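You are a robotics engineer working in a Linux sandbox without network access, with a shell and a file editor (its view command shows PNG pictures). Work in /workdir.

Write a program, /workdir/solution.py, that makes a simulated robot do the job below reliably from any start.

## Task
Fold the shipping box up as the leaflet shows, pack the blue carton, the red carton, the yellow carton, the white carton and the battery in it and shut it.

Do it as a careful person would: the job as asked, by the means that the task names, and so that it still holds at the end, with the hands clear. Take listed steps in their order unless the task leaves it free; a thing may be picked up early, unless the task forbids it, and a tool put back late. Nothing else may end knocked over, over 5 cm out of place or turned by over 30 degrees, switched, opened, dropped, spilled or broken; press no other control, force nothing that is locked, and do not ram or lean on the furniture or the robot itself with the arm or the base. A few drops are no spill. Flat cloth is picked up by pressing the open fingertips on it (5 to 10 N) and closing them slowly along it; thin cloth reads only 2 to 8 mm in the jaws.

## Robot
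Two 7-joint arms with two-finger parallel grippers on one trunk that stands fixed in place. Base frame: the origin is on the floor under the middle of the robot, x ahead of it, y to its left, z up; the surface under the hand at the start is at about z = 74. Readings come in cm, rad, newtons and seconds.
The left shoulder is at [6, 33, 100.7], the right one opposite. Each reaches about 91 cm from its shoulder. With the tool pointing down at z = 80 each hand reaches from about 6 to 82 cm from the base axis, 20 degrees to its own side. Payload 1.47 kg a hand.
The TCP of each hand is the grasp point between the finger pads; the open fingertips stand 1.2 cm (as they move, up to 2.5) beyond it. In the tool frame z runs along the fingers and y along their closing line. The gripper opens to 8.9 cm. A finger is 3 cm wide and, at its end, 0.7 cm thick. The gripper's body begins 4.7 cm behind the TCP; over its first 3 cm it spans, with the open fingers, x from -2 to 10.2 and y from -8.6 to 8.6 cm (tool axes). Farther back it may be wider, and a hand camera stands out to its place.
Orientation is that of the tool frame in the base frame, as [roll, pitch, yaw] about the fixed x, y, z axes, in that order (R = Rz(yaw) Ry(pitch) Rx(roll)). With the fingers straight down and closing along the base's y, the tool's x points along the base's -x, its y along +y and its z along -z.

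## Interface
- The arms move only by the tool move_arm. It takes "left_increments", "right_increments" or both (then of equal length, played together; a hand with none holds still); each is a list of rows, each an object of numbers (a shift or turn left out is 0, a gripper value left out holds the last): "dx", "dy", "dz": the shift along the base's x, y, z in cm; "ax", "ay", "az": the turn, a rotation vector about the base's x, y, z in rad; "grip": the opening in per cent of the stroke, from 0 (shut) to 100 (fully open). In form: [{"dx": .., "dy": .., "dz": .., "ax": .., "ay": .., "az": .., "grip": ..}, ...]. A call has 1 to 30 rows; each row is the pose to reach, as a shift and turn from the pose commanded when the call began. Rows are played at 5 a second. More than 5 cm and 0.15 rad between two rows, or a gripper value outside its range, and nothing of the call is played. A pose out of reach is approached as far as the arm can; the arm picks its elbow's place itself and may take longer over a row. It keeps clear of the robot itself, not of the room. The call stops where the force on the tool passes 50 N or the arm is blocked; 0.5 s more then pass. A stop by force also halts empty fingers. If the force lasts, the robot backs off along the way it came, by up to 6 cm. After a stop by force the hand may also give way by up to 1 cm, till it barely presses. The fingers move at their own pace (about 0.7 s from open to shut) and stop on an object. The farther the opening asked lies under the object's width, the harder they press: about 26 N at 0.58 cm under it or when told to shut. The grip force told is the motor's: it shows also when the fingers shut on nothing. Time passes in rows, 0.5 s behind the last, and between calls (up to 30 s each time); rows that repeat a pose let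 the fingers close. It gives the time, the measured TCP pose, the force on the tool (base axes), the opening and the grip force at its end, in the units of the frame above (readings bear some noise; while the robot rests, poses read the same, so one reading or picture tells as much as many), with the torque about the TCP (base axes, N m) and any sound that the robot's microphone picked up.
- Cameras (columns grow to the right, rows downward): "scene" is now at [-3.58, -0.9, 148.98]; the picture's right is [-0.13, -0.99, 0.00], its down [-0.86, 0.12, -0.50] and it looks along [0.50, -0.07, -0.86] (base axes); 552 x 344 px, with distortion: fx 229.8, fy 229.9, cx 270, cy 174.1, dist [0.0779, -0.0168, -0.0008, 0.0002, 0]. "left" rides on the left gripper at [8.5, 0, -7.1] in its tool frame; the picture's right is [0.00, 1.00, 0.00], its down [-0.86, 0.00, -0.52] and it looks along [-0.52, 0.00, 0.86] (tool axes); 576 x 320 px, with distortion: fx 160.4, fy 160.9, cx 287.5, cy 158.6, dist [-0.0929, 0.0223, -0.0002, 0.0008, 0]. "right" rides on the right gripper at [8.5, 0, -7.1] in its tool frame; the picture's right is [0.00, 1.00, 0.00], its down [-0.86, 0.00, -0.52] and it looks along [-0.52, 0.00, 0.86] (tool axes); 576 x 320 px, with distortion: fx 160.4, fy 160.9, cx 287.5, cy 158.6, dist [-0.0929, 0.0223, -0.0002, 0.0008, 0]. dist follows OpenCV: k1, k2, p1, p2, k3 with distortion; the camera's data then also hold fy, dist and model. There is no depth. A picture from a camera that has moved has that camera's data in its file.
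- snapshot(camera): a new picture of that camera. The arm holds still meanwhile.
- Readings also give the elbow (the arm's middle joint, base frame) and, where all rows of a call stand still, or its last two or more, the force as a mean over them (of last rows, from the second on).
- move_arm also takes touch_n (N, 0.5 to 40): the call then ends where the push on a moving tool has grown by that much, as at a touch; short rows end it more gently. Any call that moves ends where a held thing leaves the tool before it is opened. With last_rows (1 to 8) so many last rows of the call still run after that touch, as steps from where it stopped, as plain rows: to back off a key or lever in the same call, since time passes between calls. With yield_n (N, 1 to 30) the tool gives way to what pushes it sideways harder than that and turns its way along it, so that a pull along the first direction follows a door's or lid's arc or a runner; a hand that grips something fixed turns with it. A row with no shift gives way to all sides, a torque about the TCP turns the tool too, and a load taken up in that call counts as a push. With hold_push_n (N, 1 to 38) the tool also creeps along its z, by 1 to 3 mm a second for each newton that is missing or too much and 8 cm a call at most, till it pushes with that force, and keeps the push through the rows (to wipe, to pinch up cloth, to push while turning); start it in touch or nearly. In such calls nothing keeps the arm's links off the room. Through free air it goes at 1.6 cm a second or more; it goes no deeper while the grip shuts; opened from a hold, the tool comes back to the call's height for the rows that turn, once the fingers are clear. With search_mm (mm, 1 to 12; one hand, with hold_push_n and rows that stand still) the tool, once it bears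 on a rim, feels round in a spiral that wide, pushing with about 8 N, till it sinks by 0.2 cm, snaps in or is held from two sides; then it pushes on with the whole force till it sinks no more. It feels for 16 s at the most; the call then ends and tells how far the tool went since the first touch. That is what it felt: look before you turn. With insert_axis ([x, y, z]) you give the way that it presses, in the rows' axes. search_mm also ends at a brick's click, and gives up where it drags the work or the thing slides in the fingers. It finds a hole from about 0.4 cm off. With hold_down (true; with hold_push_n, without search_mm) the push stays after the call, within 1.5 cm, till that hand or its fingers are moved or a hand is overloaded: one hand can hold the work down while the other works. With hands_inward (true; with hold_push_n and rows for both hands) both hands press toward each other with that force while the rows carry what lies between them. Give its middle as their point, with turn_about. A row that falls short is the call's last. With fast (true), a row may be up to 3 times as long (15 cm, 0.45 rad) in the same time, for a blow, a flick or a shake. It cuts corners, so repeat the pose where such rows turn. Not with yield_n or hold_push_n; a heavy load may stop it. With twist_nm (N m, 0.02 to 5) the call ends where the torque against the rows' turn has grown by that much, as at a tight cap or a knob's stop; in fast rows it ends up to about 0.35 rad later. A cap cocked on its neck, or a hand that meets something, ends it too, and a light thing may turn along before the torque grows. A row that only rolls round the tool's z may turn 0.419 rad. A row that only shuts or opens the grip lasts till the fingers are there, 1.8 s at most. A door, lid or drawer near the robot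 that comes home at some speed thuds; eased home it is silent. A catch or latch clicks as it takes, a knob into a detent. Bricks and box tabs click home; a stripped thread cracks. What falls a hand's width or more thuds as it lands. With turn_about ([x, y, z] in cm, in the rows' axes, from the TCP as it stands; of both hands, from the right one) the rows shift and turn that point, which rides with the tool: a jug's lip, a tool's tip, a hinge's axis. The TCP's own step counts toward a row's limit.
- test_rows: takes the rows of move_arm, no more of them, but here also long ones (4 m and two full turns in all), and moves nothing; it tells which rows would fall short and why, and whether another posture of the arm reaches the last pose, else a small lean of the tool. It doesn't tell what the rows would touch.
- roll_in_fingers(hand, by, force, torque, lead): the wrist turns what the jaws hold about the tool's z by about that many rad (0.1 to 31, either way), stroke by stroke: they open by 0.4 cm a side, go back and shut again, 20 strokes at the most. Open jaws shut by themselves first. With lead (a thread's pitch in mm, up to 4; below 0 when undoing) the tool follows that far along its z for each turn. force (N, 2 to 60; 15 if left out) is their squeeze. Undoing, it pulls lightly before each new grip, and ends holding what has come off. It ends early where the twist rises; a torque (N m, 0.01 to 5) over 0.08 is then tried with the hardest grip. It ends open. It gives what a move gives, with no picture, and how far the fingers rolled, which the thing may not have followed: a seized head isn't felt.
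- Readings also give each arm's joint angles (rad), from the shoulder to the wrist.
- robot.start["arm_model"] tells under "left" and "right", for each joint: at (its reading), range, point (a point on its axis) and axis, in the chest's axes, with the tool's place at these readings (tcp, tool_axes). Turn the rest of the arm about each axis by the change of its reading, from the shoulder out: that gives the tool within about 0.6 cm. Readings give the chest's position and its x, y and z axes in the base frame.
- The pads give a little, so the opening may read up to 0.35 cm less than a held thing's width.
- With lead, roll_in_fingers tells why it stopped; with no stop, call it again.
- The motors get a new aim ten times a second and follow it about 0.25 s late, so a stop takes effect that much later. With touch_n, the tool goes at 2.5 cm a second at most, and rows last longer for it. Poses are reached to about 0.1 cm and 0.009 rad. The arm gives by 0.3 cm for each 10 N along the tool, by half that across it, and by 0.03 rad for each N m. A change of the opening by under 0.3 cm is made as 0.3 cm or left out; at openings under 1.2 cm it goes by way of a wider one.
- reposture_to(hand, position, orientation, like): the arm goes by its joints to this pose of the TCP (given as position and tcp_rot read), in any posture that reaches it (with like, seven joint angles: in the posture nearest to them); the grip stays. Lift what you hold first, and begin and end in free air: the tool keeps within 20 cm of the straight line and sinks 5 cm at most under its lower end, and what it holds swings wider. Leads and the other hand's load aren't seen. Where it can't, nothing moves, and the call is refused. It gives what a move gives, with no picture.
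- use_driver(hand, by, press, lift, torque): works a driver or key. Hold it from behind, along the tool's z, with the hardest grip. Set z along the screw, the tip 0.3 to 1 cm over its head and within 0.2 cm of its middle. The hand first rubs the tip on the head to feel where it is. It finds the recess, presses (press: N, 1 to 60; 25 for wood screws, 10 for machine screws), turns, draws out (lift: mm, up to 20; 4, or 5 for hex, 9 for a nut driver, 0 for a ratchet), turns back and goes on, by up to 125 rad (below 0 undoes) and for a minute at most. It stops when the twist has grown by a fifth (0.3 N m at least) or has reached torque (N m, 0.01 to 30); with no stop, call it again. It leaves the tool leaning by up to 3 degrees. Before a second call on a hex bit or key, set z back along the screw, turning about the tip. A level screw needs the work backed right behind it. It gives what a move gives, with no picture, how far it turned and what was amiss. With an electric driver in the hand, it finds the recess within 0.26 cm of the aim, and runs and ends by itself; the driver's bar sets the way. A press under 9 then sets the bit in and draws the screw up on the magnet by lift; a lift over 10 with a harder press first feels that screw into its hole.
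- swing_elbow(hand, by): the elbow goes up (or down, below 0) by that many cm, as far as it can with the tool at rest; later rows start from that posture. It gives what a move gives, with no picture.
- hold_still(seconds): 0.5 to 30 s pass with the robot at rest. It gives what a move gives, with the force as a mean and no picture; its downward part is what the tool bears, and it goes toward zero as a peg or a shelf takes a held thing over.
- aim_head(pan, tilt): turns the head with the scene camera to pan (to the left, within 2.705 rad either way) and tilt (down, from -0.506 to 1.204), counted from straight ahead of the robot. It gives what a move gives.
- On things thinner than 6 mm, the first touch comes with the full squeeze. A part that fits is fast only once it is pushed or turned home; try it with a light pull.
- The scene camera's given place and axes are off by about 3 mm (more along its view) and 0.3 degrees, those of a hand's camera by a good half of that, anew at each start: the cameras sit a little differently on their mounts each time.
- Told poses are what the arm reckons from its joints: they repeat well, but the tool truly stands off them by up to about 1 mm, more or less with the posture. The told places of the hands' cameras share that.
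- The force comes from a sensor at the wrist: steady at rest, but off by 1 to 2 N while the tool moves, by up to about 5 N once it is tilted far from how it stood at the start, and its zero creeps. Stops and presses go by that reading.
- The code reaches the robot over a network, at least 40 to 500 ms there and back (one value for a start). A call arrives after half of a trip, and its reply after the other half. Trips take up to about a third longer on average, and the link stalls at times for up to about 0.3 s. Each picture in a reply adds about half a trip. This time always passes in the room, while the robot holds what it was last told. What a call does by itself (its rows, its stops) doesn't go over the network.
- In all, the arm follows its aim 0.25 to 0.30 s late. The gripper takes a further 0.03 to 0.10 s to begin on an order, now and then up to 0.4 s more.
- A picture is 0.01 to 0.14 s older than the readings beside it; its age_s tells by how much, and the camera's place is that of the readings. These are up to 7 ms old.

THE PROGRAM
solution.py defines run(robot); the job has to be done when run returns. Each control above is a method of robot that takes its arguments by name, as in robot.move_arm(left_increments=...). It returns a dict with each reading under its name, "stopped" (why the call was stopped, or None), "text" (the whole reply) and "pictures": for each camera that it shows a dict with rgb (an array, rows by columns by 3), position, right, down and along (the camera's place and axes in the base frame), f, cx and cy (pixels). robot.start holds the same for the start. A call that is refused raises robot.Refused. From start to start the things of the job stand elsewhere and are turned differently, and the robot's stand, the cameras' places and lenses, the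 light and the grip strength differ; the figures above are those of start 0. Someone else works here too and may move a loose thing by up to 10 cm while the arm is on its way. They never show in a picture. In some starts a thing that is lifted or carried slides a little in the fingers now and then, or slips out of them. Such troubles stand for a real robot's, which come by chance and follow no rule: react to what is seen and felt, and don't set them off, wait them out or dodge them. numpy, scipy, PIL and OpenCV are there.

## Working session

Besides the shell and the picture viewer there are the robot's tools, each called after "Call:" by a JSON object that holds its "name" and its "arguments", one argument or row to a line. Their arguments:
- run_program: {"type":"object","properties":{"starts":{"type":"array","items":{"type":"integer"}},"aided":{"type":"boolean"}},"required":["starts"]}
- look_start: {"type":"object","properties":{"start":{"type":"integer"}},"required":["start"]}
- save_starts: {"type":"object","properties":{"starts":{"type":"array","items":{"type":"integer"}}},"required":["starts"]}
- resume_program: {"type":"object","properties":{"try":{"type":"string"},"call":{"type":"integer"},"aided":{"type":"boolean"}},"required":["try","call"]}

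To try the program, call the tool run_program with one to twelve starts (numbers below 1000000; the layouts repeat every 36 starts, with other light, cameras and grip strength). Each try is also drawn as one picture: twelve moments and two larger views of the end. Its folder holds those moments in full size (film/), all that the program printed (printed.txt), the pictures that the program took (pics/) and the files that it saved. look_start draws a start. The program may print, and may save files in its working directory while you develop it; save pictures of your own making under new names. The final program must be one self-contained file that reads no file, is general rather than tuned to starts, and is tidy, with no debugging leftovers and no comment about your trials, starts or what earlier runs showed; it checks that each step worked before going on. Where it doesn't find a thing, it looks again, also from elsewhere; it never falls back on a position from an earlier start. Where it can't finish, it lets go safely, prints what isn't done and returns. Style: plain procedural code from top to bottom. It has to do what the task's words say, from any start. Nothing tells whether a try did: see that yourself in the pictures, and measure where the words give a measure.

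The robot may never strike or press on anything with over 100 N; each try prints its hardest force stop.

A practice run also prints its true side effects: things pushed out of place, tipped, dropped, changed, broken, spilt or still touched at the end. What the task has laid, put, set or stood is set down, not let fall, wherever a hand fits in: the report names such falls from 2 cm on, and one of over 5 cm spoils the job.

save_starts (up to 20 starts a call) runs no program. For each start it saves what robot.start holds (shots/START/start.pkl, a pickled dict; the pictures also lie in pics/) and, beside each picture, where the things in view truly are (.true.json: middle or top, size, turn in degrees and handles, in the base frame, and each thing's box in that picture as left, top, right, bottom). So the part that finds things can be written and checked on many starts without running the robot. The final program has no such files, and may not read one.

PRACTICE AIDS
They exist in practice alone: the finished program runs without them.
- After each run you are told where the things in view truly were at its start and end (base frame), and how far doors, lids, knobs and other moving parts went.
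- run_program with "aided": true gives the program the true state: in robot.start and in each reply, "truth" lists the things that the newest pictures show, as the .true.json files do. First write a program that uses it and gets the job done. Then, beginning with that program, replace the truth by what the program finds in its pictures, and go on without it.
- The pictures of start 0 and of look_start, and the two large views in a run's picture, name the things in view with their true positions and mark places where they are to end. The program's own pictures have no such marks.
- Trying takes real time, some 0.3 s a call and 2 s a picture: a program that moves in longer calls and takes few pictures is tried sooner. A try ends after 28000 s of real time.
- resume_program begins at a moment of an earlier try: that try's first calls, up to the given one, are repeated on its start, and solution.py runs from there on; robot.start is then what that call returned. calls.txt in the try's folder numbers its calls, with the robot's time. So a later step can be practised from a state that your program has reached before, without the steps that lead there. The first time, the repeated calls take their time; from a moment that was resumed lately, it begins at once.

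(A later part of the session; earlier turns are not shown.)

```bash
cd /workdir; ls; wc -l src/*.py; cat tools/build.sh; cat src/c_steps.py
```

```text
__pycache__
exp.py
lib0.py
lib1.py
lib2.py
pics
runs
shots
solution.py
src
start0
steps.py
tools
view
   271 src/a_motion.py
   128 src/b_model.py
   839 src/c_steps.py
   424 src/v_vision.py
   146 src/x_aided.py
   123 src/x_dev.py
    27 src/y_resume.py
    30 src/z_try.py
  1988 total
#!/bin/bash
# build.sh dev|try|final [stop_at]
cd /workdir
MAIN="src/a_motion.py src/b_model.py src/v_vision.py src/c_steps.py"
if [ "$1" = dev ]; then (cat $MAIN; echo; echo "STOP_AT = '$2'"; cat src/x_dev.py) > solution.py; fi
if [ "$1" = try ]; then (cat $MAIN; echo; echo "STOP_AT = '$2'"; cat src/x_dev.py src/y_resume.py src/z_try.py) > solution.py; fi
if [ "$1" = final ]; then cat $MAIN | grep -v "^ *stage(what)$" > solution.py; fi
python -m py_compile solution.py && wc -l solution.py

# ---------------------------------------------------------------- holding and moving the box

def brace(s, push=np.zeros(3)):
    """Brings the hand that bears on the box's floor to 27 N down and to the given level push on the card."""
    for _ in range(3):
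        error = force(s) + push - 27 * Z
        if np.linalg.norm(error) < 3:
            return
        play({s: shifted(S.aim[s], error / 18)}, step=0.4)


def hold_floor(s):
    """Pins the box to the table with the shut fingers, leaning away from the other hand."""
    rotation = lean(90 * s, 25)
    play({s: [tip((1.5, 1.8 * s, z), rotation) for z in (10, 7)]})
    play({s: tip((1.5, 1.8 * s, -0.3), rotation)}, touch=8)
    if tip_place(s)[2] > 0.9:
        raise Snag("something lies under the holding hand")
    brace(s)


def hold_side(s):
    """Grips a side wall and holds it upright."""
    upright, inward = lean(), lean(-90 * s, 1.5)
    play({s: [tip((2.5, 9.8 * s, z), upright, 4.6) for z in (10, 6)]})
    if play({s: tip((2.5, 9.8 * s, 3.5), upright, 4.6)}, touch=6):
        raise Snag("the fingers missed the side wall")
    play({s: [tip((2.5, 9.7 * s, z), upright, 4) for z in (2, 1)]
          + [tip((2.5, 9.15 * s, z), inward, gap) for z, gap in ((0.9, 0.8), (0.9, 0), (0.9, 0), (0.55, 0))]})
    if not 0.1 < reading(s, "finger_gap") < 0.7:
        raise Snag("the side wall is not between the fingers")


def hold_front(s, depth=1.9):
    """Grips the finished front wall, leaning away from the other hand."""
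    rotation = lean(90 * s, 25, -90 * s)
    grip = np.array([-6.8, 4.5 * s, depth])
    play({s: [tip(grip - back * rotation[:, 2], rotation, 2.6) for back in (9, 6.5 - depth)]})
    if play({s: tip(grip, rotation, 2.6)}, touch=6):
        raise Snag("the fingers missed the front wall")
    play({s: [tip(grip, rotation, gap) for gap in (1.4, 0, 0)]})
    if not 0.6 < reading(s, "finger_gap") < 1.4:
        raise Snag("the front wall is not between the fingers")


def take_hold(s, hold):
    """Sees to it that hand s holds the box in the given way and that the other hand has looked where the box is."""
    for _ in range(3):
        if S.holder == (s, hold):
            return
        if S.holder:
            let_go()
            look_at_box()
        before = S.box[:2]
        S.holder = s, hold
        hold(s)
        look_at_box()
        if np.hypot(*np.subtract(S.box[:2], before)) > 1.5:
            let_go()
    raise Snag("the box does not stay put")


def let_go():
    """Takes the holding hand off the box."""
    if S.holder:
        s, hold = S.holder
        S.holder = None
        opened = with_gap(S.aim[s], 0 if hold is hold_floor else 2.6)
        play({s: [opened, opened, shifted(opened, 2 * Z), shifted(opened, 8 * Z)]})
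        park(s)


def box_path(*places):
    """The holding hand's poses that take the box through these places (x, y, yaw, tilt)."""
    position, rotation, gap = S.aim[S.holder[0]]
    origin, axes = frame(*S.box)
    frames = [frame(*place) for place in places]
    return [(o + a @ axes.T @ (position - origin), a @ axes.T @ rotation, gap) for o, a in frames]


def move_box(x, y, yaw, tilt=0.0):
    goal = np.array([x, y, yaw, tilt])
    count = int(np.abs((goal - S.box) / [1.2, 1.2, 4, 4]).max()) + 1
    play({S.holder[0]: box_path(*np.linspace(S.box, goal, count + 1)[1:])})
    note_box(goal)


def item_outline(name):
    """Points round the foot of an item, in the base frame."""
    x, y, yaw, size = S.items[name]
    return np.array([[x, y, TABLE] + level(yaw) * i * size[0] / 2 + level(yaw + 90) * j * size[1] / 2
                     for i in (-1, -0.5, 0, 0.5, 1) for j in (-1, 1)])


def loose_outlines():
    loose = [item_outline(name) for name in S.items if not in_box(name)]
    return np.vstack(loose) if loose else np.full((1, 3), 1e3)


def open_spots(shifts):
    """The places, among these shifts, that the box can be slid to and turned at without touching anything."""
    here, things = np.array(S.box[:2]), loose_outlines()[:, :2]
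    room = min(13.2, np.linalg.norm(things - here, axis=1).min())
    spots = [here]
    for shift in shifts:
        way = here + np.linspace(0, 1, 8)[:, None] * shift
        in_lane = abs((way[-1] - S.blank[:2]) @ level(S.blank[2] + 90)[:2]) < 10
        if in_lane and way[-1, 0] > S.table_front + 10 and np.linalg.norm(way[:, None] - things, axis=2).min() >= room:
            spots.append(way[-1])
    return spots


def spots_around():
    return open_spots([np.array([i, j]) for i in range(-12, 13) for j in range(-12, 13) if np.hypot(i, j) <= 12])


def awkwardness(spot):
    """How far a place of the box lies from where both hands work best."""
    return np.hypot(1.5 * (spot[0] - 43), spot[1])


def handy_spot():
    return min(spots_around(), key=awkwardness)


def near_place():
    """A place nearer the robot that the box gets to by sliding along its own length, its flat lid on free table."""
    spots = open_spots([-level(S.box[2])[:2] * way for way in np.arange(2, 10.1, 0.5)])
    return *min(spots, key=lambda spot: abs(spot[0] - 45)), S.box[2]


def draw_near(place):
    take_hold(RIGHT, hold_front)
    move_box(*place)


# ---------------------------------------------------------------- folding

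def lift_side(s):
    """Raises the edge of a side that lies flat: one pad pushes on the edge and takes it up by friction."""
    def at(radius, z, angle=0):
        point = (0, s * (9.15 + radius * cosd(angle)), z + radius * sind(angle))
        return tip(point, lean(90 * s, 6 + angle / 3), 6, s * V)

    brace(-s, 4 * s * V)
    # The finger comes down over the card and goes out over the edge, so that it cannot land on a thing beside it.
    play({s: [at(3.3, z) for z in (9, 3, 1.5)] + [at(3.8, 0.9)]})
    unloaded = force(s)[2]
    play({s: [at(6.5, 0.9)] + [at(5.5, z) for z in (0.7, 0.2, -0.15, -0.35)]}, step=1)
    table = -0.35 + np.clip((force(s)[2] - unloaded) / 28, 0, 0.6)
    play({s: [at(4.85, table - 0.3)] + [at(4.1, table - press) for press in (0.35, 0.25, 0.15, 0.1, 0.1)]}, step=1)
    radius = 4.1 - np.clip((12 - s * force(s)[1]) / 12, -0.5, 0.6)
    play({s: [at(radius, table - 0.1)] * 2 + [at(radius, table - 0.1, angle) for angle in np.r_[1:15:2, 16:53:4]]})
    lifted = s * force(s)[1] > 1.5
    play({s: [at(radius, table - 0.1, angle) for angle in (57, 62, 67, 72)]})
    play({s: shifted(S.aim[s], 2.5 * s * V + 0.5 * Z)}, step=1)
    if not lifted:
        raise Snag("the edge slid off the finger")


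def fold_side(s):
    """Stands a side wall up.  It is bent far over and held there, since the crease springs back."""
    take_hold(-s, hold_floor)
    if S.fold[f"{HAND[s]} side"] < 22:
        lift_side(s)
    rotation = lean(90 * s, 33)

    def at(angle):
        height = max(0.6, 0.15 + 3.8 * sind(angle) - 0.5 * cosd(angle))
        return tip((0, s * (9.15 + 3.8 * cosd(angle) + 0.5 * sind(angle)), height), rotation)

    play({s: [tip((0, 16.8 * s, 4.5), rotation), tip((0, 15 * s, 1.7), rotation), tip((0, 14.3 * s, 0.7), rotation)]
          + [at(angle) for angle in np.linspace(15, 156, 15)]}, step=2.5)
    wait(6)
    play({s: [at(angle) for angle in (142, 128, 114, 100, 90, 80, 70)] + [tip((0, 14 * s, 9), rotation)]}, step=2.5)
    S.fold[f"{HAND[s]} side"] = 84


def fold_ear(s, end):
    """Swings an ear (end -1: front, +1: back) into the box and pinches it toward its side wall to set the crease."""
    take_hold(-s, hold_floor if end < 0 else hold_front)
    inner = -s * V
    wall = 9.2 + 2.5 * cosd(min(90, S.fold[f"{HAND[s]} side"]))

    def at(angle, z=2.6, aside=0):
        u = 8.32 + 4.2 * cosd(angle) + 0.15 * sind(angle)
        v = wall - 4.2 * sind(angle) + 0.15 * cosd(angle) + (0.9 if angle < 90 else 0) + aside
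        return tip((end * u, s * v, z), lean(180, max(0, 12 * end * cosd(min(angle, 90)))), 6.5, inner)

    def pinch(gap, z=2.6):
        return tip((end * 1.6, s * (9.3 - gap), z), lean(), gap, inner)

    play({s: [at(0, 9, 1.6), at(0, 6, 1.6)]})
    if play({s: at(0, aside=1.6)}, touch=6):
        raise Snag("a finger came down on something")
    play({s: [at(angle) for angle in np.linspace(0, 115, 12)] + [pinch(4.5), pinch(3), pinch(1.7)]}, step=2.5)
    wait(3)
    play({s: [pinch(4)] + [shifted(pinch(5.2, z), 1.2 * s * V) for z in (2.6, 9)]}, step=2.5)
    S.fold[f"{HAND[s]} {'front' if end < 0 else 'back'} ear"] = 96


def top_hinge(wall, top=0):
    """The crease between the wall's top and the inner wall, with the front wall and its top at these angles."""
    return np.array([-7.15, 0, 0.15]) + 4.82 * slope(180 - wall) + 0.69 * slope(180 - wall - top)


def at_front(s, point, tilt, gap=0.0, finger=None):
    """Jaws across the front wall, the wrist tilted toward the robot by that much and a little off the other hand."""
    rotation = turn(V, -tilt) @ lean(90 * s, 12, 90 * s)
    return tip(point + 1.2 * s * V + 0.3 * slope(90 + tilt), rotation, gap, finger)


def lift_front(s):
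    """Raises the front wall by its free edge.  If it lies flat, the box is tipped back so that a pad gets under that."""
    take_hold(-s, hold_side)
    place, start = S.box[:3], S.fold["front wall"] + (S.fold["wall top"] + S.fold["inner wall"]) / 2

    def at(angle, radius=10.1):
        tilt, edge = min(18, 90 - angle) - S.box[3], np.array([-7.15, 0, 0.15]) + radius * slope(180 - angle)
        return at_front(s, edge - 2.2 * slope(90 + tilt), tilt, 8.5, -U)

    if start < 25:
        move_box(*place, -10)
        play({s: [shifted(at(start - 8, 13), 8 * Z), at(start - 8, 13)]})
        play({s: [at(angle) for angle in np.linspace(start - 8, 25, 9)]}, step=1)
        tilts, lifting = np.linspace(-10, 0, 6)[1:], []
        lowering = box_path(*[(*place, tilt) for tilt in tilts])
        for tilt, angle in zip(tilts, np.linspace(30, 50, 5)):
            S.box = *place, tilt
            lifting.append(at(angle))
        play({s: lifting, -s: lowering})
    else:
        start = min(start, 60) - 10
        play({s: [shifted(at(start, 13), 8 * Z), at(start, 13)] + [at(angle) for angle in np.linspace(start, 50, 6)]})
    play({s: [at(angle) for angle in (56, 62, 68, 74)] + [at(80, 9.8), at(86, 9.6)]})
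    crease_inner_wall(s)


def crease_inner_wall(s):
    """Grips the raised inner wall and takes the front wall down again under it, which sets the crease between them."""
    def at(wall, bend, gap=0, up=0):
        point = top_hinge(wall) + (1.7 + up) * slope(180 - wall - bend)
        return at_front(s, point, 90 - wall - bend, gap, -U if gap > 3 else None)

    play({s: [at(86, 0, gap) for gap in (8.5, 3.1, 0.8, 0, 0)]})
    if not 0.1 < reading(s, "finger_gap") < 0.7:
        raise Snag("the inner wall is not between the fingers")
    play({s: [at(*angles) for angles in np.linspace((86, 0), (30, 62), 9)]})
    wait(1)
    play({s: [at(*angles) for angles in np.linspace((30, 62), (42, 28), 5)] + [at(42, 28, 3), at(42, 28, 3, 6)]})
    S.fold.update({"front wall": 40, "wall top": 1, "inner wall": 25})


def pinch_front(s, tilt):
    """Shut fingers on the doubled front wall, the outer one at the same place whatever the tilt."""
    return with_gap(at_front(s, np.array([-7.3, 0, 1.9]), tilt, 0.96 + max(0, tilt) / 30, -U), 0)


def shear_front(s):
    """Rocks the shut fingers, which takes the inner wall down along the ears and so turns the wall's top over."""
    play({s: [pinch_front(s, tilt) for tilt in (-3, -6, -9, -9, -5, 0, 0)]})


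def fold_front(s):
    """Pushes the front wall upright, rolls its inner half over the ears and presses the tabs into the floor."""
    take_hold(-s, hold_side)
    start = min(S.fold["front wall"], 88), S.fold["wall top"] + S.fold["inner wall"]

    def on_inner_wall(wall, bend, tilt, off=0.0):
        """Where the tip of the inner finger's pad is when that finger bears on the inner wall."""
        angle = wall + bend - 90
        return (top_hinge(wall, np.interp(bend, [45, 95, 130, 165], [10, 50, 50, 20])) + 3.2 * slope(90 - angle)
                + (0.15 + off + max(0, 0.7 * cosd(angle + tilt))) * slope(180 - angle))

    def push(wall, bend, off=0.0):
        tilt = np.interp(bend, [50, 80], [18, 4])
        return at_front(s, on_inner_wall(wall, bend, tilt, off), tilt)

    def roll(bend):
        """The inner finger takes the inner wall round, and the outer one comes down behind the front wall."""
        tilt = np.interp(bend, [125, 160], [4, 17])
        point = on_inner_wall(np.interp(bend, [80, 100, 140, 165], [89, 87, 87, 89]), bend, tilt)
        behind = np.interp(bend, [105, 120, 145, 165], [-9, -7.9, -7.8, -7.5])
        return at_front(s, point, tilt, (point[0] - behind) / cosd(tilt), U)

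    def prop(wall, gap=8.5, off=0.0):
        """The outer finger's pad bears on the front wall, just under its top."""
        return at_front(s, np.array([-7.3 - off, 0, 0.15]) + 4.8 * slope(180 - wall), 24, gap, -U)

    if start[1] < 68:
        # An open finger folds when it is pushed from behind, so the fingers stay shut until they press straight down.
        upright = 89, max(45, start[1])
        way = np.r_[np.linspace(start, upright, 9), np.linspace(upright, (89, 80), 6)[1:]]
        play({s: [shifted(push(*start, 2), 6 * Z), push(*start, 2)] + [push(*angles) for angles in way]})
        play({s: roll(80)}, step=0.3)
        play({s: [roll(bend) for bend in range(85, 116, 5)]})
    else:
        # An inner wall that is bent over already would only fold further under a push.
        play({s: [shifted(prop(start[0], off=2), 8 * Z), prop(start[0], off=2)]
              + [prop(wall) for wall in np.linspace(start[0], 89, 10)]})
        play({s: [prop(89, 4.4), roll(115)]}, step=0.3)
    for last in (135, 150, 165):
        # The free ear may stick under the inner wall; easing off and coming again lets it slide home.
        play({s: [roll(bend) for bend in range(last - 15, last + 1, 5)]})
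        for _ in range(3):
            if np.linalg.norm(force(s)) > (last - 90) / 3:
                play({s: [roll(last - back) for back in (8, 16, 24, 16, 8, 0)]})
        if np.linalg.norm(force(s)) > 32:
            raise Snag("the inner wall jams")
    play({s: [pinch_front(s, tilt) for tilt in (17, 17, 17, 14, 11, 8, 5, 2, 0, 0)]})
< truncated lines 344-530 >
...=5):
        # The item may lie on another one: it is then gripped at the height that the fingers have got to.
        grip.point[2] = TABLE + tip_place(s)[2] - 0.2
    near = grip_pose(grip.point, grip.camera, grip.tilt, grip.width + 0.3)
    play({s: [near, with_gap(near, 0), with_gap(near, 0)]}, step=0.1)
    if not ITEMS[name][0][2] - 0.5 < reading(s, "finger_gap") < grip.width + 0.5:
        play({s: [with_gap(near, grip.gap)] * 2})
        raise Snag(f"the {name} is not between the fingers")
    grip.width = reading(s, "finger_gap")


def carry(s, grip, goal, camera):
    """Takes the gripped item round the lid and over the walls to a point, and sets it down there."""
    start, end = to_box(grip.point), to_box(goal)
    side = np.sign(start[1]) if abs(start[1]) > 6 else s
    corners = []
    if start[0] > 4 and abs(start[1]) < 21 and np.abs(start[:2]).max() > 10:
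        corners.append((start[0], 21 * side, 0))
    if start[0] > 4 and np.abs(start[:2]).max() > 10 and abs(end[1]) < 10:
        corners.append((2, 21 * side, 0))
    way = [grip.point] + [to_base(corner) for corner in corners]
    if not corners:
        way.append((grip.point + goal) / 2)
    clear = 7.2 * Z
    poses = [grip_pose(grip.point + Z, grip.camera, grip.tilt, grip.width)]
    poses += [grip_pose(point + clear, grip.camera, grip.tilt, grip.width) for point in way]
    poses += swing((way[-1] + clear, grip.camera), (goal + clear, camera), grip.tilt, grip.width)
    poses = [with_gap(pose, 0) for pose in poses]
    play({s: poses}, carrying=True)
    if not lower(s, grip, goal, camera):
        play({s: poses[:0:-1]}, carrying=True)
        lower(s, grip, grip.point, grip.camera)
        release(s)
        raise Snag("the item does not go down at its place")
    release(s)


def lower(s, grip, goal, camera):
    """Lowers the gripped item until it touches.  Returns whether it has got down to the ground."""
    if abs(reading(s, "finger_gap") - grip.width) > 0.6:
        raise Snag("the item has slipped from the fingers")
    for height, step in ((3, 1.5), (-0.05, 0.4)):
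        if play({s: with_gap(grip_pose(goal + height * Z, camera, grip.tilt, grip.width), 0)}, step, 3, carrying=True):
            break
    return tip_place(s)[2] < goal[2] - TABLE + 1.9 + 1.1 * sind(grip.tilt)


def release(s):
    position, rotation, gap = with_gap(S.aim[s], reading(s, "finger_gap") + 0.7)
    play({s: [(position - back * rotation[:, 2], rotation, gap) for back in (0, 0, 2, 8)]})


def free_spot(s, name, grip, heights):
    """A bare place on the table, well within reach, where an item can be set down to be gripped anew."""
    spots = [grip.point + (i, j, 0) for i in range(-20, 21, 2) for j in range(-20, 21, 2)]

    def cost(point):
        upright = grip_pose(point, 0, 0, 0)
        beside = abs(to_box(point)[1]) < 17 or to_box(point)[1] * s < 0
        return (np.linalg.norm(point - grip.point) / 10 + max(0, overreach(s, upright) + 2) + 10 * beside
                + 10 * (point[0] < S.table_front + 6) + max(0, 9 - elbow_room(heights, point)))

    return min(spots, key=cost) * [1, 1, 0] + TABLE * Z


def in_place(name):
    """Whether an item lies in the box where it leaves room for the others."""
    if not stowed(name):
        return False
    _, place, direction = ITEMS[name]
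    x, y, yaw, _ = S.items[name]
    off = np.abs(to_box((x, y, TABLE))[:2] - place) / ((1.2, 0.7) if direction == 0 else (0.7, 1.2))
    return off.max() < 1 and abs(wrap(yaw - S.box[2] - direction, 180)) < 12


def stowed(name):
    """Whether an item lies in the box and out of the way of the lid's wings and flap."""
    if not in_box(name):
        return False
    u, v, _ = to_box(item_outline(name)).T
    return u.min() > -5.7 and u.max() < 7.3 and np.abs(v).max() < 8.4


def clearance(place, points):
    """How far points on the table lie from the box and from under its open lid."""
    origin, axes = frame(*place)
    u, v, _ = ((points - origin) @ axes).T
    return np.hypot(np.maximum(np.abs(u - 7.3) - 14.7, 0), np.maximum(np.abs(v) - np.where(u > 8, 11, 9.4), 0)).min()


def packing_place():
    """Where both hands reach into the box and it leaves room round the items that are still to be packed."""
    things = loose_outlines()

    def cost(place):
        far = max(overreach(s, grip_pose(frame(*place)[0] + 5 * level(place[2]), 0, 0, 0)) for s in HAND)
        return awkwardness(place) / 10 + abs(place[2]) / 15 + max(0, 7 - clearance(place, things)) + 3 * max(0, far)

    return min(((*spot, yaw) for spot in spots_around() for yaw in range(-40, 41, 5)), key=cost)


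def hold_packed(s):
    hold_front(s, 3.2)


def lies_at(place):
    return np.hypot(place[0] - S.box[0], place[1] - S.box[1]) < 2 and abs(place[2] - S.box[2]) < 6


def slide_box(place):
    take_hold(RIGHT, hold_packed if any(map(in_box, ITEMS)) else hold_front)
    move_box(*place)
    let_go()


def pack_next():
    """One go at bringing the next item to its place.  An item that has given trouble lets the others go first."""
    name = min((name for name in ITEMS if not in_place(name) or name in S.let_fall), key=lambda name: S.goes[name] // 3)
    S.goes[name] += 1
    find_items()
    if name not in S.items:
        raise Snag(f"the {name} is nowhere to be seen")
    if not in_box(name) and clearance(S.box, item_outline(name)) < 3 and not lies_at(packing_place()):
        slide_box(packing_place())
        look_at_box()
    point = np.array([*S.items[name][:2], TABLE])
    v = to_box(point)[1]
    s = int(np.sign(v)) if abs(v) > 10 else LEFT if point[1] > S.box[1] else RIGHT
    if in_box(name):
        s = RIGHT if ITEMS[name][1][1] < 0 or name == "yellow carton" else LEFT
    watch(s, point)
    look_at_item(s, name)
    if name not in S.items or np.hypot(*(S.items[name][:2] - point[:2])) > 4:
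        raise Snag(f"the {name} is not where it was thought to be")
    if in_place(name) and name not in S.let_fall:
        return
    heights = height_map(name)
    grip = choose_grip(s, name, heights)
    pick(s, name, grip)
    if grip.direct:
        _, place, direction = ITEMS[name]
        goal = to_base((*place, 0.3))
        camera = unwound(s, goal, S.box[2] - s * direction)[0]
    else:
        goal = free_spot(s, name, grip, heights)
        camera = unwound(s, goal, S.box[2] - 90 * s if grip.tilt < 30 else grip.camera)[0]
    del S.items[name]
    S.let_fall.add(name)
    carry(s, grip, goal, camera)
    S.let_fall.remove(name)
    S.items[name] = (goal[0], goal[1], camera + (90 if grip.width > 4 else 0), ITEMS[name][0])
    if not look_at_item(s, name):
        S.items.pop(name, None)
        raise Snag(f"the {name} is not where it was set down")


# ---------------------------------------------------------------- shutting

def cradle(s, wall, lid, out, ahead, gap, back=0.0, shift=(0, 0, 0)):
    """Half-open fingers straddling the crease between lid and wing: one behind the lid, one outside the wing."""
    wrist = np.array([0, sind(35) * s, cosd(35)])
    y = np.array([-0.6, 0.66 * s, -0.46])
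    y -= wrist * (y @ wrist)
    y /= np.linalg.norm(y)
    x = np.cross(y, wrist) * np.sign(np.cross(y, wrist)[0])
    rotation = np.array([x, np.cross(x, wrist), -wrist]).T
    wing = lid_hinge(wall) + 9.5 * slope(wall + lid) + ahead * slope(wall + lid + 90) + (8.76 + out) * s * V + shift
    return tip(wing + 1.45 * x - gap / 2 * y + back * wrist, rotation, gap)


def shut_wings():
    """Both hands raise the lid, squeeze its wings in and lower them between the side walls."""
    def both(path, step=4.0):
        play({s: path(s) for s in HAND}, step)

    def sag(lid):
        return np.interp(lid, [15, 55], [0, -0.4]), 0, np.interp(lid, [0, 8, 25, 50], [0, -0.25, -0.25, 0])

    start = S.fold["back wall"] + S.fold["lid"] - 9
    both(lambda s: [cradle(s, start, 0, 1.7, 0, 3, back) for back in (9, 0)])
    both(lambda s: [cradle(s, wall, 0, 1.7, 1.65 * (wall - start) / (90 - start), 3)
                    for wall in np.linspace(start, 90, 7)[1:]], 2)
    both(lambda s: [cradle(s, 90, 2, *squeeze) for squeeze in
                    ((1.0, 1.75, 3.2), (0.5, 2.1, 3.8), (-0.1, 2.4, 4.2), (-0.4, 2.4, 4.2))])
    for angles in ((8, 14, 20), (26, 32, 38), (44, 50, 56, 62)):
        both(lambda s: [cradle(s, 90, lid, -0.4, 2.4, 4.2, shift=sag(lid)) for lid in angles])
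        if max(np.linalg.norm(force(s)) for s in HAND) > 12:
            both(lambda s: [cradle(s, 90, lid, 1.0, 2.4, 4.2) for lid in (angles[0], angles[0] / 2, 0)])
            raise Snag("a wing stands on a wall")
    both(lambda s: [cradle(s, 90, 62, 1.0, 2.4, 4.2, back, sag(62)) for back in (0, 10)])
    S.fold.update({"back wall": 90, "lid": 57, "left lid wing": 90, "right lid wing": 90})


def tuck_flap(s):
    """Bends the flap in behind the front wall and presses the lid home, while the other hand backs the box."""
    other, camera, v = -s, -90 * s, 2.5 * s
    backing, start = lean(90 * other, 25), S.fold["back wall"] + S.fold["lid"] - 90

    def on_flap(lid, flap, radius, up=0):
        point = lid_hinge(90) + 13.3 * slope(90 + lid) + radius * slope(90 + lid + flap) + 0.15 * slope(lid + flap)
        return tip(point + v * V + up * Z, lean(180, 30, camera), 3.4, -U)

    play({other: [tip(point, backing) for point in ((11, 12 * other, 14), (11, 4 * other, 7), (10.5, 2 * other, 3),
                                                    (8.5, 2 * other, 3))],
          s: [on_flap(start, 45, 3, 8)] + [on_flap(start, 45, 3, 5)] * 3})
    play({s: [on_flap(start, *bend) for bend in ((45, 3), (65, 3), (80, 2.8), (95, 2.6), (105, 2.5), (112, 2.5))]
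          + [on_flap(lid, 112, 2.4) for lid in np.linspace(start, 75, 6)[1:]]})
    u = tip_place(s, U)[0]

    def on_lid(z, tilt=0, gap=5.6):
        return tip((u, v, z), lean(180, tilt, camera), gap, U)

    play({s: [on_lid(7.1, 24, 3.8), on_lid(6.7, 15, 4.4), on_lid(6.2, 8, 5.2), on_lid(5.6)]})
    for z in (5.2, 4.9, 4.75):
        play({s: on_lid(z)}, step=0.2)
        if force(s)[2] > 6:
            break
    wait(2)
    play({s: on_lid(10), other: tip((11, 2 * other, 3), backing)})
    play({other: tip((11, 6 * other, 11), backing)})
    S.fold.update({"lid": 90, "lid flap": 90})


# ---------------------------------------------------------------- the job

def attempt(what, action, done, *creases, goes=3):
    """Does a step until a look at the box, and at the creases that the step bends, shows that it has worked."""
    for _ in range(goes):
        if done():
            return
        stage(what)
        try:
            action()
            park(*free_hands())
            look_at_box(*creases)
        except (Snag, S.robot.Refused) as snag:
            print(f"{what}: {snag}")
            recover(creases)
    if not done():
        raise Stuck(what)


def recover(creases):
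    """Gets both hands clear and takes a fresh look, from farther out if the first one fails."""
    for aside in (0, 6):
        try:
            back_off()
            park(LEFT, RIGHT)
            play({s: shifted(park_pose(s), aside * (s * V + Z)) for s in HAND})
            look_at_box(*creases)
            return
        except (Snag, S.robot.Refused) as snag:
            print(f"looking again: {snag}")


def back_off():
    """Opens the fingers and draws the hands back along their own axes, the holding hand last."""
    last, S.holder = S.holder[0] if S.holder else RIGHT, None
    for s in (-last, last):
        for _ in range(3):
            position, rotation, _ = S.aim[s]
            gap = reading(s, "finger_gap")
            gap = min(STROKE, gap + 2) if gap > 0.1 else 0
            way = np.clip(TABLE + 18 - position[2], 0, 9)
            try:
                play({s: [(position, rotation, gap)] * 2 + [(position - way * rotation[:, 2], rotation, gap)]}, step=2)
                break
            except Snag:
                continue
    S.box = *S.box[:3], 0.0


def folded(panel, angle):
    return lambda: S.fold[panel] > angle


def strain_at_front(s):
    """How hard it is for hand s to work the front wall, camera outward, while the other hand holds its side."""
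    winding = unwound(s, to_base((0, 0, 0)), S.box[2] + 90 * s)[1]
    return winding + 20 * max(0, overreach(-s, tip((2.5, -9.15 * s, 1), lean())) + 2)


def fold(panel, action, angle):
    attempt(f"folding the {panel}", action, folded(panel, angle), [panel], goes=5)


def fold_box():
    first, front = min(HAND, key=strain_at_front), FRONT[:3]
    for s in (first, -first):
        fold(f"{HAND[s]} side", lambda: fold_side(s), 66)
    for s in (-first, first):
        fold(f"{HAND[s]} front ear", lambda: fold_ear(s, -1), 72)
    attempt("raising the front wall", lambda: lift_front(first), folded("inner wall", 12), front)
    attempt("locking the front wall", lambda: fold_front(first), locked, front, goes=5)
    place = near_place()
    attempt("drawing the box near", lambda: draw_near(place), lambda: lies_at(place))
    for s in (LEFT, RIGHT):
        fold(f"{HAND[s]} back ear", lambda: fold_ear(s, 1), 72)
    fold("back wall", lambda: raise_back(RIGHT), 30)
    fold("lid flap", lambda: fold_flap(RIGHT), 45)
    for s in (RIGHT, LEFT):
        fold(f"{HAND[s]} lid wing", lambda: fold_wing(s), 42)


def pack_box():
    place = packing_place()
    attempt("placing the box for packing", lambda: slide_box(place), lambda: lies_at(place) and not S.holder)
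    attempt("packing the items", pack_next,
            lambda: all(stowed(name) and (name not in S.let_fall or S.goes[name] > 4) for name in ITEMS), goes=24)


def shut_box():
    place = (*handy_spot(), 0)
    attempt("squaring the box", lambda: slide_box(place),
            lambda: abs(S.box[2]) < 8 and awkwardness(S.box) < awkwardness(place) + 3)
    lid, wings = ["back wall", "lid"], [[f"{side} lid wing"] for side in HAND.values()]
    attempt("lowering the wings into the box", shut_wings, folded("lid", 40), lid, *wings)
    attempt("tucking in the flap", lambda: tuck_flap(LEFT), lambda: S.fold["lid"] > 82 and S.fold["lid flap"] > 70,
            ["lid", "lid flap"])


def begin(robot):
    S.robot, S.reply = robot, robot.start
    S.aim = {s: (*measured(s), min(STROKE, reading(s, "finger_gap"))) for s in HAND}
    S.holder, S.clicks, S.items, S.let_fall, S.goes = None, 0, {}, set(), dict.fromkeys(ITEMS, 0)
    S.box, S.fold, S.blank = (MAP_X.mean(), MAP_Y.mean(), 0.0, 0.0), dict.fromkeys(PANELS, 0.0), None
    S.mount, S.mat_colour = dict.fromkeys(("scene", *HAND.values())), {}
    S.table_front, S.mat_edge, S.free = -np.inf, -np.inf, np.zeros((len(LEVELS), *MAP_X.shape), bool)


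def run(robot):
    begin(robot)
    try:
        attempt("finding the blank", survey, lambda: S.blank is not None)
        find_items()
        fold_box()
        pack_box()
        shut_box()
        print("Done: the box is folded, packed and shut.")
    except (Stuck, Snag, robot.Refused) as trouble:
        print(f"Not finished: gave up at {trouble}.")
        recover([])
```

```bash
cd /workdir; sed -n 340,535p src/c_steps.py
```

```text
def lid_hinge(wall):
    """The crease between the back wall, at this angle, and the lid."""
    return np.array([7.15, 0, 0.15]) + 4.8 * slope(wall)


def raise_back(s):
    """Tips the box so that a finger gets under the lid, sets it down again and pushes the back wall upright."""
    take_hold(-s, hold_front)
    move_box(*S.box[:3], 20)
    move_box(*handy_spot(), -20 * -s, 20)
    flat = (*S.box[:3], 0.0)
    lowering = box_path(*[(*flat[:3], tilt) for tilt in (15, 10, 5, 0)])
    S.box = flat

    def at(angle):
        tilt = np.interp(angle, [36, 60], [50, 72])
        height = 0.15 + 11.3 * sind(angle) - (2.3 * cosd(tilt) + 1.1) / sind(tilt)
        return tip((8.75 + 11.3 * cosd(angle), 10.5 * s, height), lean(90 * s, tilt))

    play({s: [tip((17.5, 20 * s, 11), lean(90 * s, 50)), tip((17.5, 16 * s, 4.5), lean(90 * s, 50)), at(34)]}, step=3)
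    play({s: [at(angle) for angle in (34, 36, 40, 45)], -s: lowering})
    play({s: [at(angle) for angle in np.linspace(50, 97, 9)]})
    wait(4)
    play({s: [at(angle) for angle in np.linspace(90, 50, 5)] + [tip((16, 19 * s, 10), lean(90 * s, 65))]})
    S.fold["back wall"] = 42


def in_plane(out, along, skew, flip):
    """Tool rotation that lies in a panel's plane and comes in from its edge `out`, skewed toward `along`."""
    z = -(cosd(skew) * out + sind(skew) * along)
    x = flip * (sind(skew) * out - cosd(skew) * along)
    return np.array([x, np.cross(z, x), z]).T


def crease(s, at, first, last, rest):
    """Grips a panel of the lid by its faces, bends it from the first angle to the last and eases it back to rest."""
    play({s: [at(first, 7, 10), at(first, 7), at(first, 0.8), at(first), at(first)]})
    if not 0.1 < reading(s, "finger_gap") < 1.2:
        play({s: [at(first, 7), at(first, 7, 10)]})
        raise Snag("the card is not between the fingers")
    play({s: [at(angle) for angle in np.linspace(first, last, int((last - first) / 7.5) + 2)[1:]]})
    wait(2)
    play({s: [at(angle) for angle in np.linspace(last, rest, 5)[1:]] + [at(rest, 3), at(rest, 3, 8)]})


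def fold_flap(s):
    take_hold(-s, hold_front)
    face_lid(s)
    lid = S.fold["back wall"] + S.fold["lid"]
    hinge = lid_hinge(S.fold["back wall"]) + 13.3 * slope(lid) + 5.2 * s * V

    def at(angle, gap=0, back=0):
        rotation = in_plane(s * V, slope(lid + angle), 30, 1)
        return tip(hinge + 2.1 * slope(lid + angle) - back * rotation[:, 2], rotation, gap)

    crease(s, at, max(15, S.fold["lid flap"]), 112, 62)
    S.fold["lid flap"] = 63


def fold_wing(s):
    take_hold(-s, hold_front)
    face_lid(s)
    lid = S.fold["back wall"] + S.fold["lid"]
    hinge = lid_hinge(S.fold["back wall"]) + 8.6 * slope(lid) + 8.76 * s * V

    def at(angle, gap=0, back=0):
        out = s * V * cosd(angle) + slope(lid + 90) * sind(angle)
        rotation = in_plane(out, slope(lid), 20, -1)
        return tip(hinge + 1.3 * out - back * rotation[:, 2], rotation, gap)

    crease(s, at, max(20, S.fold[f"{HAND[s]} lid wing"]), 104, 58)
    S.fold[f"{HAND[s]} lid wing"] = 58


def face_lid(s):
    """Turns the box so that the lid comes within easy reach of hand s."""
    if abs(S.box[2] - 20 * s) > 8:
        move_box(*handy_spot(), 20 * s)
        look_at_box()


# ---------------------------------------------------------------- packing

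def hand_points(pose):
    """Points on the outside of the fingers, the gripper, its camera and the wrist, in the base frame."""
    position, rotation, gap = pose
    finger = ((0, 0), (0, 0.7), (2, 0), (2, 1.2), (3.5, 1.3), (5, 2.8), (6, 3.7), (7.5, 4.2), (9, 4.2))
    points = [(x, side * (gap / 2 + out), -back) for back, out in finger for x in (-1.45, 0, 1.45) for side in (-1, 1)]
    points += [(x, y, -7.2) for x in (-3, 0, 3) for y in (-4, -2, 0, 2, 4)]
    points += [(x, y, z) for x, z in ((5, -8), (7.3, -7.5), (9.3, -8.5), (11.2, -10), (10, -13)) for y in (-3, 0, 3)]
    points += [(5 * cosd(a), 5 * sind(a), -back) for a in range(0, 360, 45) for back in (13, 18, 24, 30)]
    return position + fingertip(rotation, gap) + np.array(points) @ rotation.T


def grip_pose(point, camera, tilt, gap, back=0.0):
    """Fingers round a thing that stands at a point (base frame), leaning away from the camera's bearing."""
    rotation = lean(camera + 180, tilt, camera)
    fingers = point + Z * (0.5 + 1.1 * sind(tilt)) - back * rotation[:, 2]
    return fingers - fingertip(rotation, gap), rotation, gap


def unwound(s, point, camera):
    """The camera's bearing counted so that it stays within the wrist's range, and how far it turns the wrist."""
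    outward = bearing(point - shoulder(s))
    return outward + wrap(camera - outward), abs(wrap(camera - outward))


def choose_grip(s, name, heights):
    """The easiest grip on an item that the arm reaches without touching anything else."""
    x, y, yaw, size = S.items[name]
    point, options = np.array([x, y, TABLE + ground(x, y)]), []
    for skew in (0, -15, 15, -30, 30) + ((-75, 75, 90) if size[0] < 6.5 else ()):
        lengthwise = abs(skew) > 45
        width = size[0] if lengthwise else size[1]
        off = abs(wrap(skew, 90))
        span = width * cosd(off) + size[1] * sind(off) if lengthwise else width / cosd(off) + 2.9 * sind(off) / cosd(off)
        for slack in (2.0, 1.0):
            gap = min(span + slack, STROKE - 0.1)
            for flip in (0, 180):
                camera, winding = unwound(s, point, yaw + skew + flip)
                for tilt in (0, 14, 28, 42) if winding < 135 else ():
                    pose = grip_pose(point, camera, tilt, gap)
                    direct = not lengthwise and tilt < 30
                    cost = (off / 15 + tilt / 14 + winding / 120 + (2 - slack) + 5 * (not direct)
                            + 5 * max(0, overreach(s, pose)) + 4 * collisions(heights, hand_points(pose)))
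                    options.append((cost, SimpleNamespace(point=point, camera=camera, tilt=tilt, gap=gap, width=width,
                                                          direct=direct)))
    return min(options, key=lambda option: option[0])[1]


def swing(start, end, tilt, gap, back=0.0):
    """Way points from one (point, camera bearing) to another, turning the wrist the way the bearings say."""
    count = int(abs(end[1] - start[1]) / 45) + 1
    return [grip_pose(start[0] + (end[0] - start[0]) * k, start[1] + (end[1] - start[1]) * k, tilt, gap, back)
            for k in np.arange(1, count + 1) / count]


def camera_bearing(s):
    return unwound(s, S.aim[s][0], bearing(S.aim[s][1][:, 0]))[0]


def pick(s, name, grip):
    """Closes the fingers on an item, after a last look from just above it."""
    point = np.array([*S.items[name][:2], grip.point[2]])
    start = S.aim[s][0] * [1, 1, 0] + Z * (TABLE + 16), camera_bearing(s)
    above = point + 15 * Z - level(grip.camera) * 6 * sind(grip.tilt)
    play({s: swing(start, (above, grip.camera), grip.tilt, grip.gap)
          + [grip_pose(point, grip.camera, grip.tilt, grip.gap, 6)]})
    x, y, yaw, _ = S.items[name]
    if not look_at_item(s, name):
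        S.items.pop(name, None)
        raise Snag(f"the {name} is not under the hand")
    if np.hypot(S.items[name][0] - x, S.items[name][1] - y) > 1.5 or abs(wrap(S.items[name][2] - yaw, 180)) > 20:
        raise Snag(f"the {name} has moved")
    grip.point = np.array([*S.items[name][:2], point[2]])
    grip.camera += wrap(S.items[name][2] - yaw, 180)
    play({s: [grip_pose(grip.point, grip.camera, grip.tilt, grip.gap, back) for back in (5, 3)]})
    if play({s: grip_pose(grip.point, grip.camera, grip.tilt, grip.gap)}, touch=5):
        # The item may lie on another one: it is then gripped at the height that the fingers have got to.
        grip.point[2] = TABLE + tip_place(s)[2] - 0.2
    near = grip_pose(grip.point, grip.camera, grip.tilt, grip.width + 0.3)
    play({s: [near, with_gap(near, 0), with_gap(near, 0)]}, step=0.1)
    if not ITEMS[name][0][2] - 0.5 < reading(s, "finger_gap") < grip.width + 0.5:
        play({s: [with_gap(near, grip.gap)] * 2})
        raise Snag(f"the {name} is not between the fingers")
    grip.width = reading(s, "finger_gap")


def carry(s, grip, goal, camera):
    """Takes the gripped item round the lid and over the walls to a point, and sets it down there."""
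    start, end = to_box(grip.point), to_box(goal)
    side = np.sign(start[1]) if abs(start[1]) > 6 else s
    corners = []
    if start[0] > 4 and abs(start[1]) < 21 and np.abs(start[:2]).max() > 10:
        corners.append((start[0], 21 * side, 0))
    if start[0] > 4 and np.abs(start[:2]).max() > 10 and abs(end[1]) < 10:
        corners.append((2, 21 * side, 0))
    way = [grip.point] + [to_base(corner) for corner in corners]
    if not corners:
        way.append((grip.point + goal) / 2)
    clear = 7.2 * Z
    poses = [grip_pose(grip.point + Z, grip.camera, grip.tilt, grip.width)]
    poses += [grip_pose(point + clear, grip.camera, grip.tilt, grip.width) for point in way]
    poses += swing((way[-1] + clear, grip.camera), (goal + clear, camera), grip.tilt, grip.width)
    poses = [with_gap(pose, 0) for pose in poses]
    play({s: poses}, carrying=True)
    if not lower(s, grip, goal, camera):
        play({s: poses[:0:-1]}, carrying=True)
        lower(s, grip, grip.point, grip.camera)
        release(s)
        raise Snag("the item does not go down at its place")
    release(s)


def lower(s, grip, goal, camera):
```

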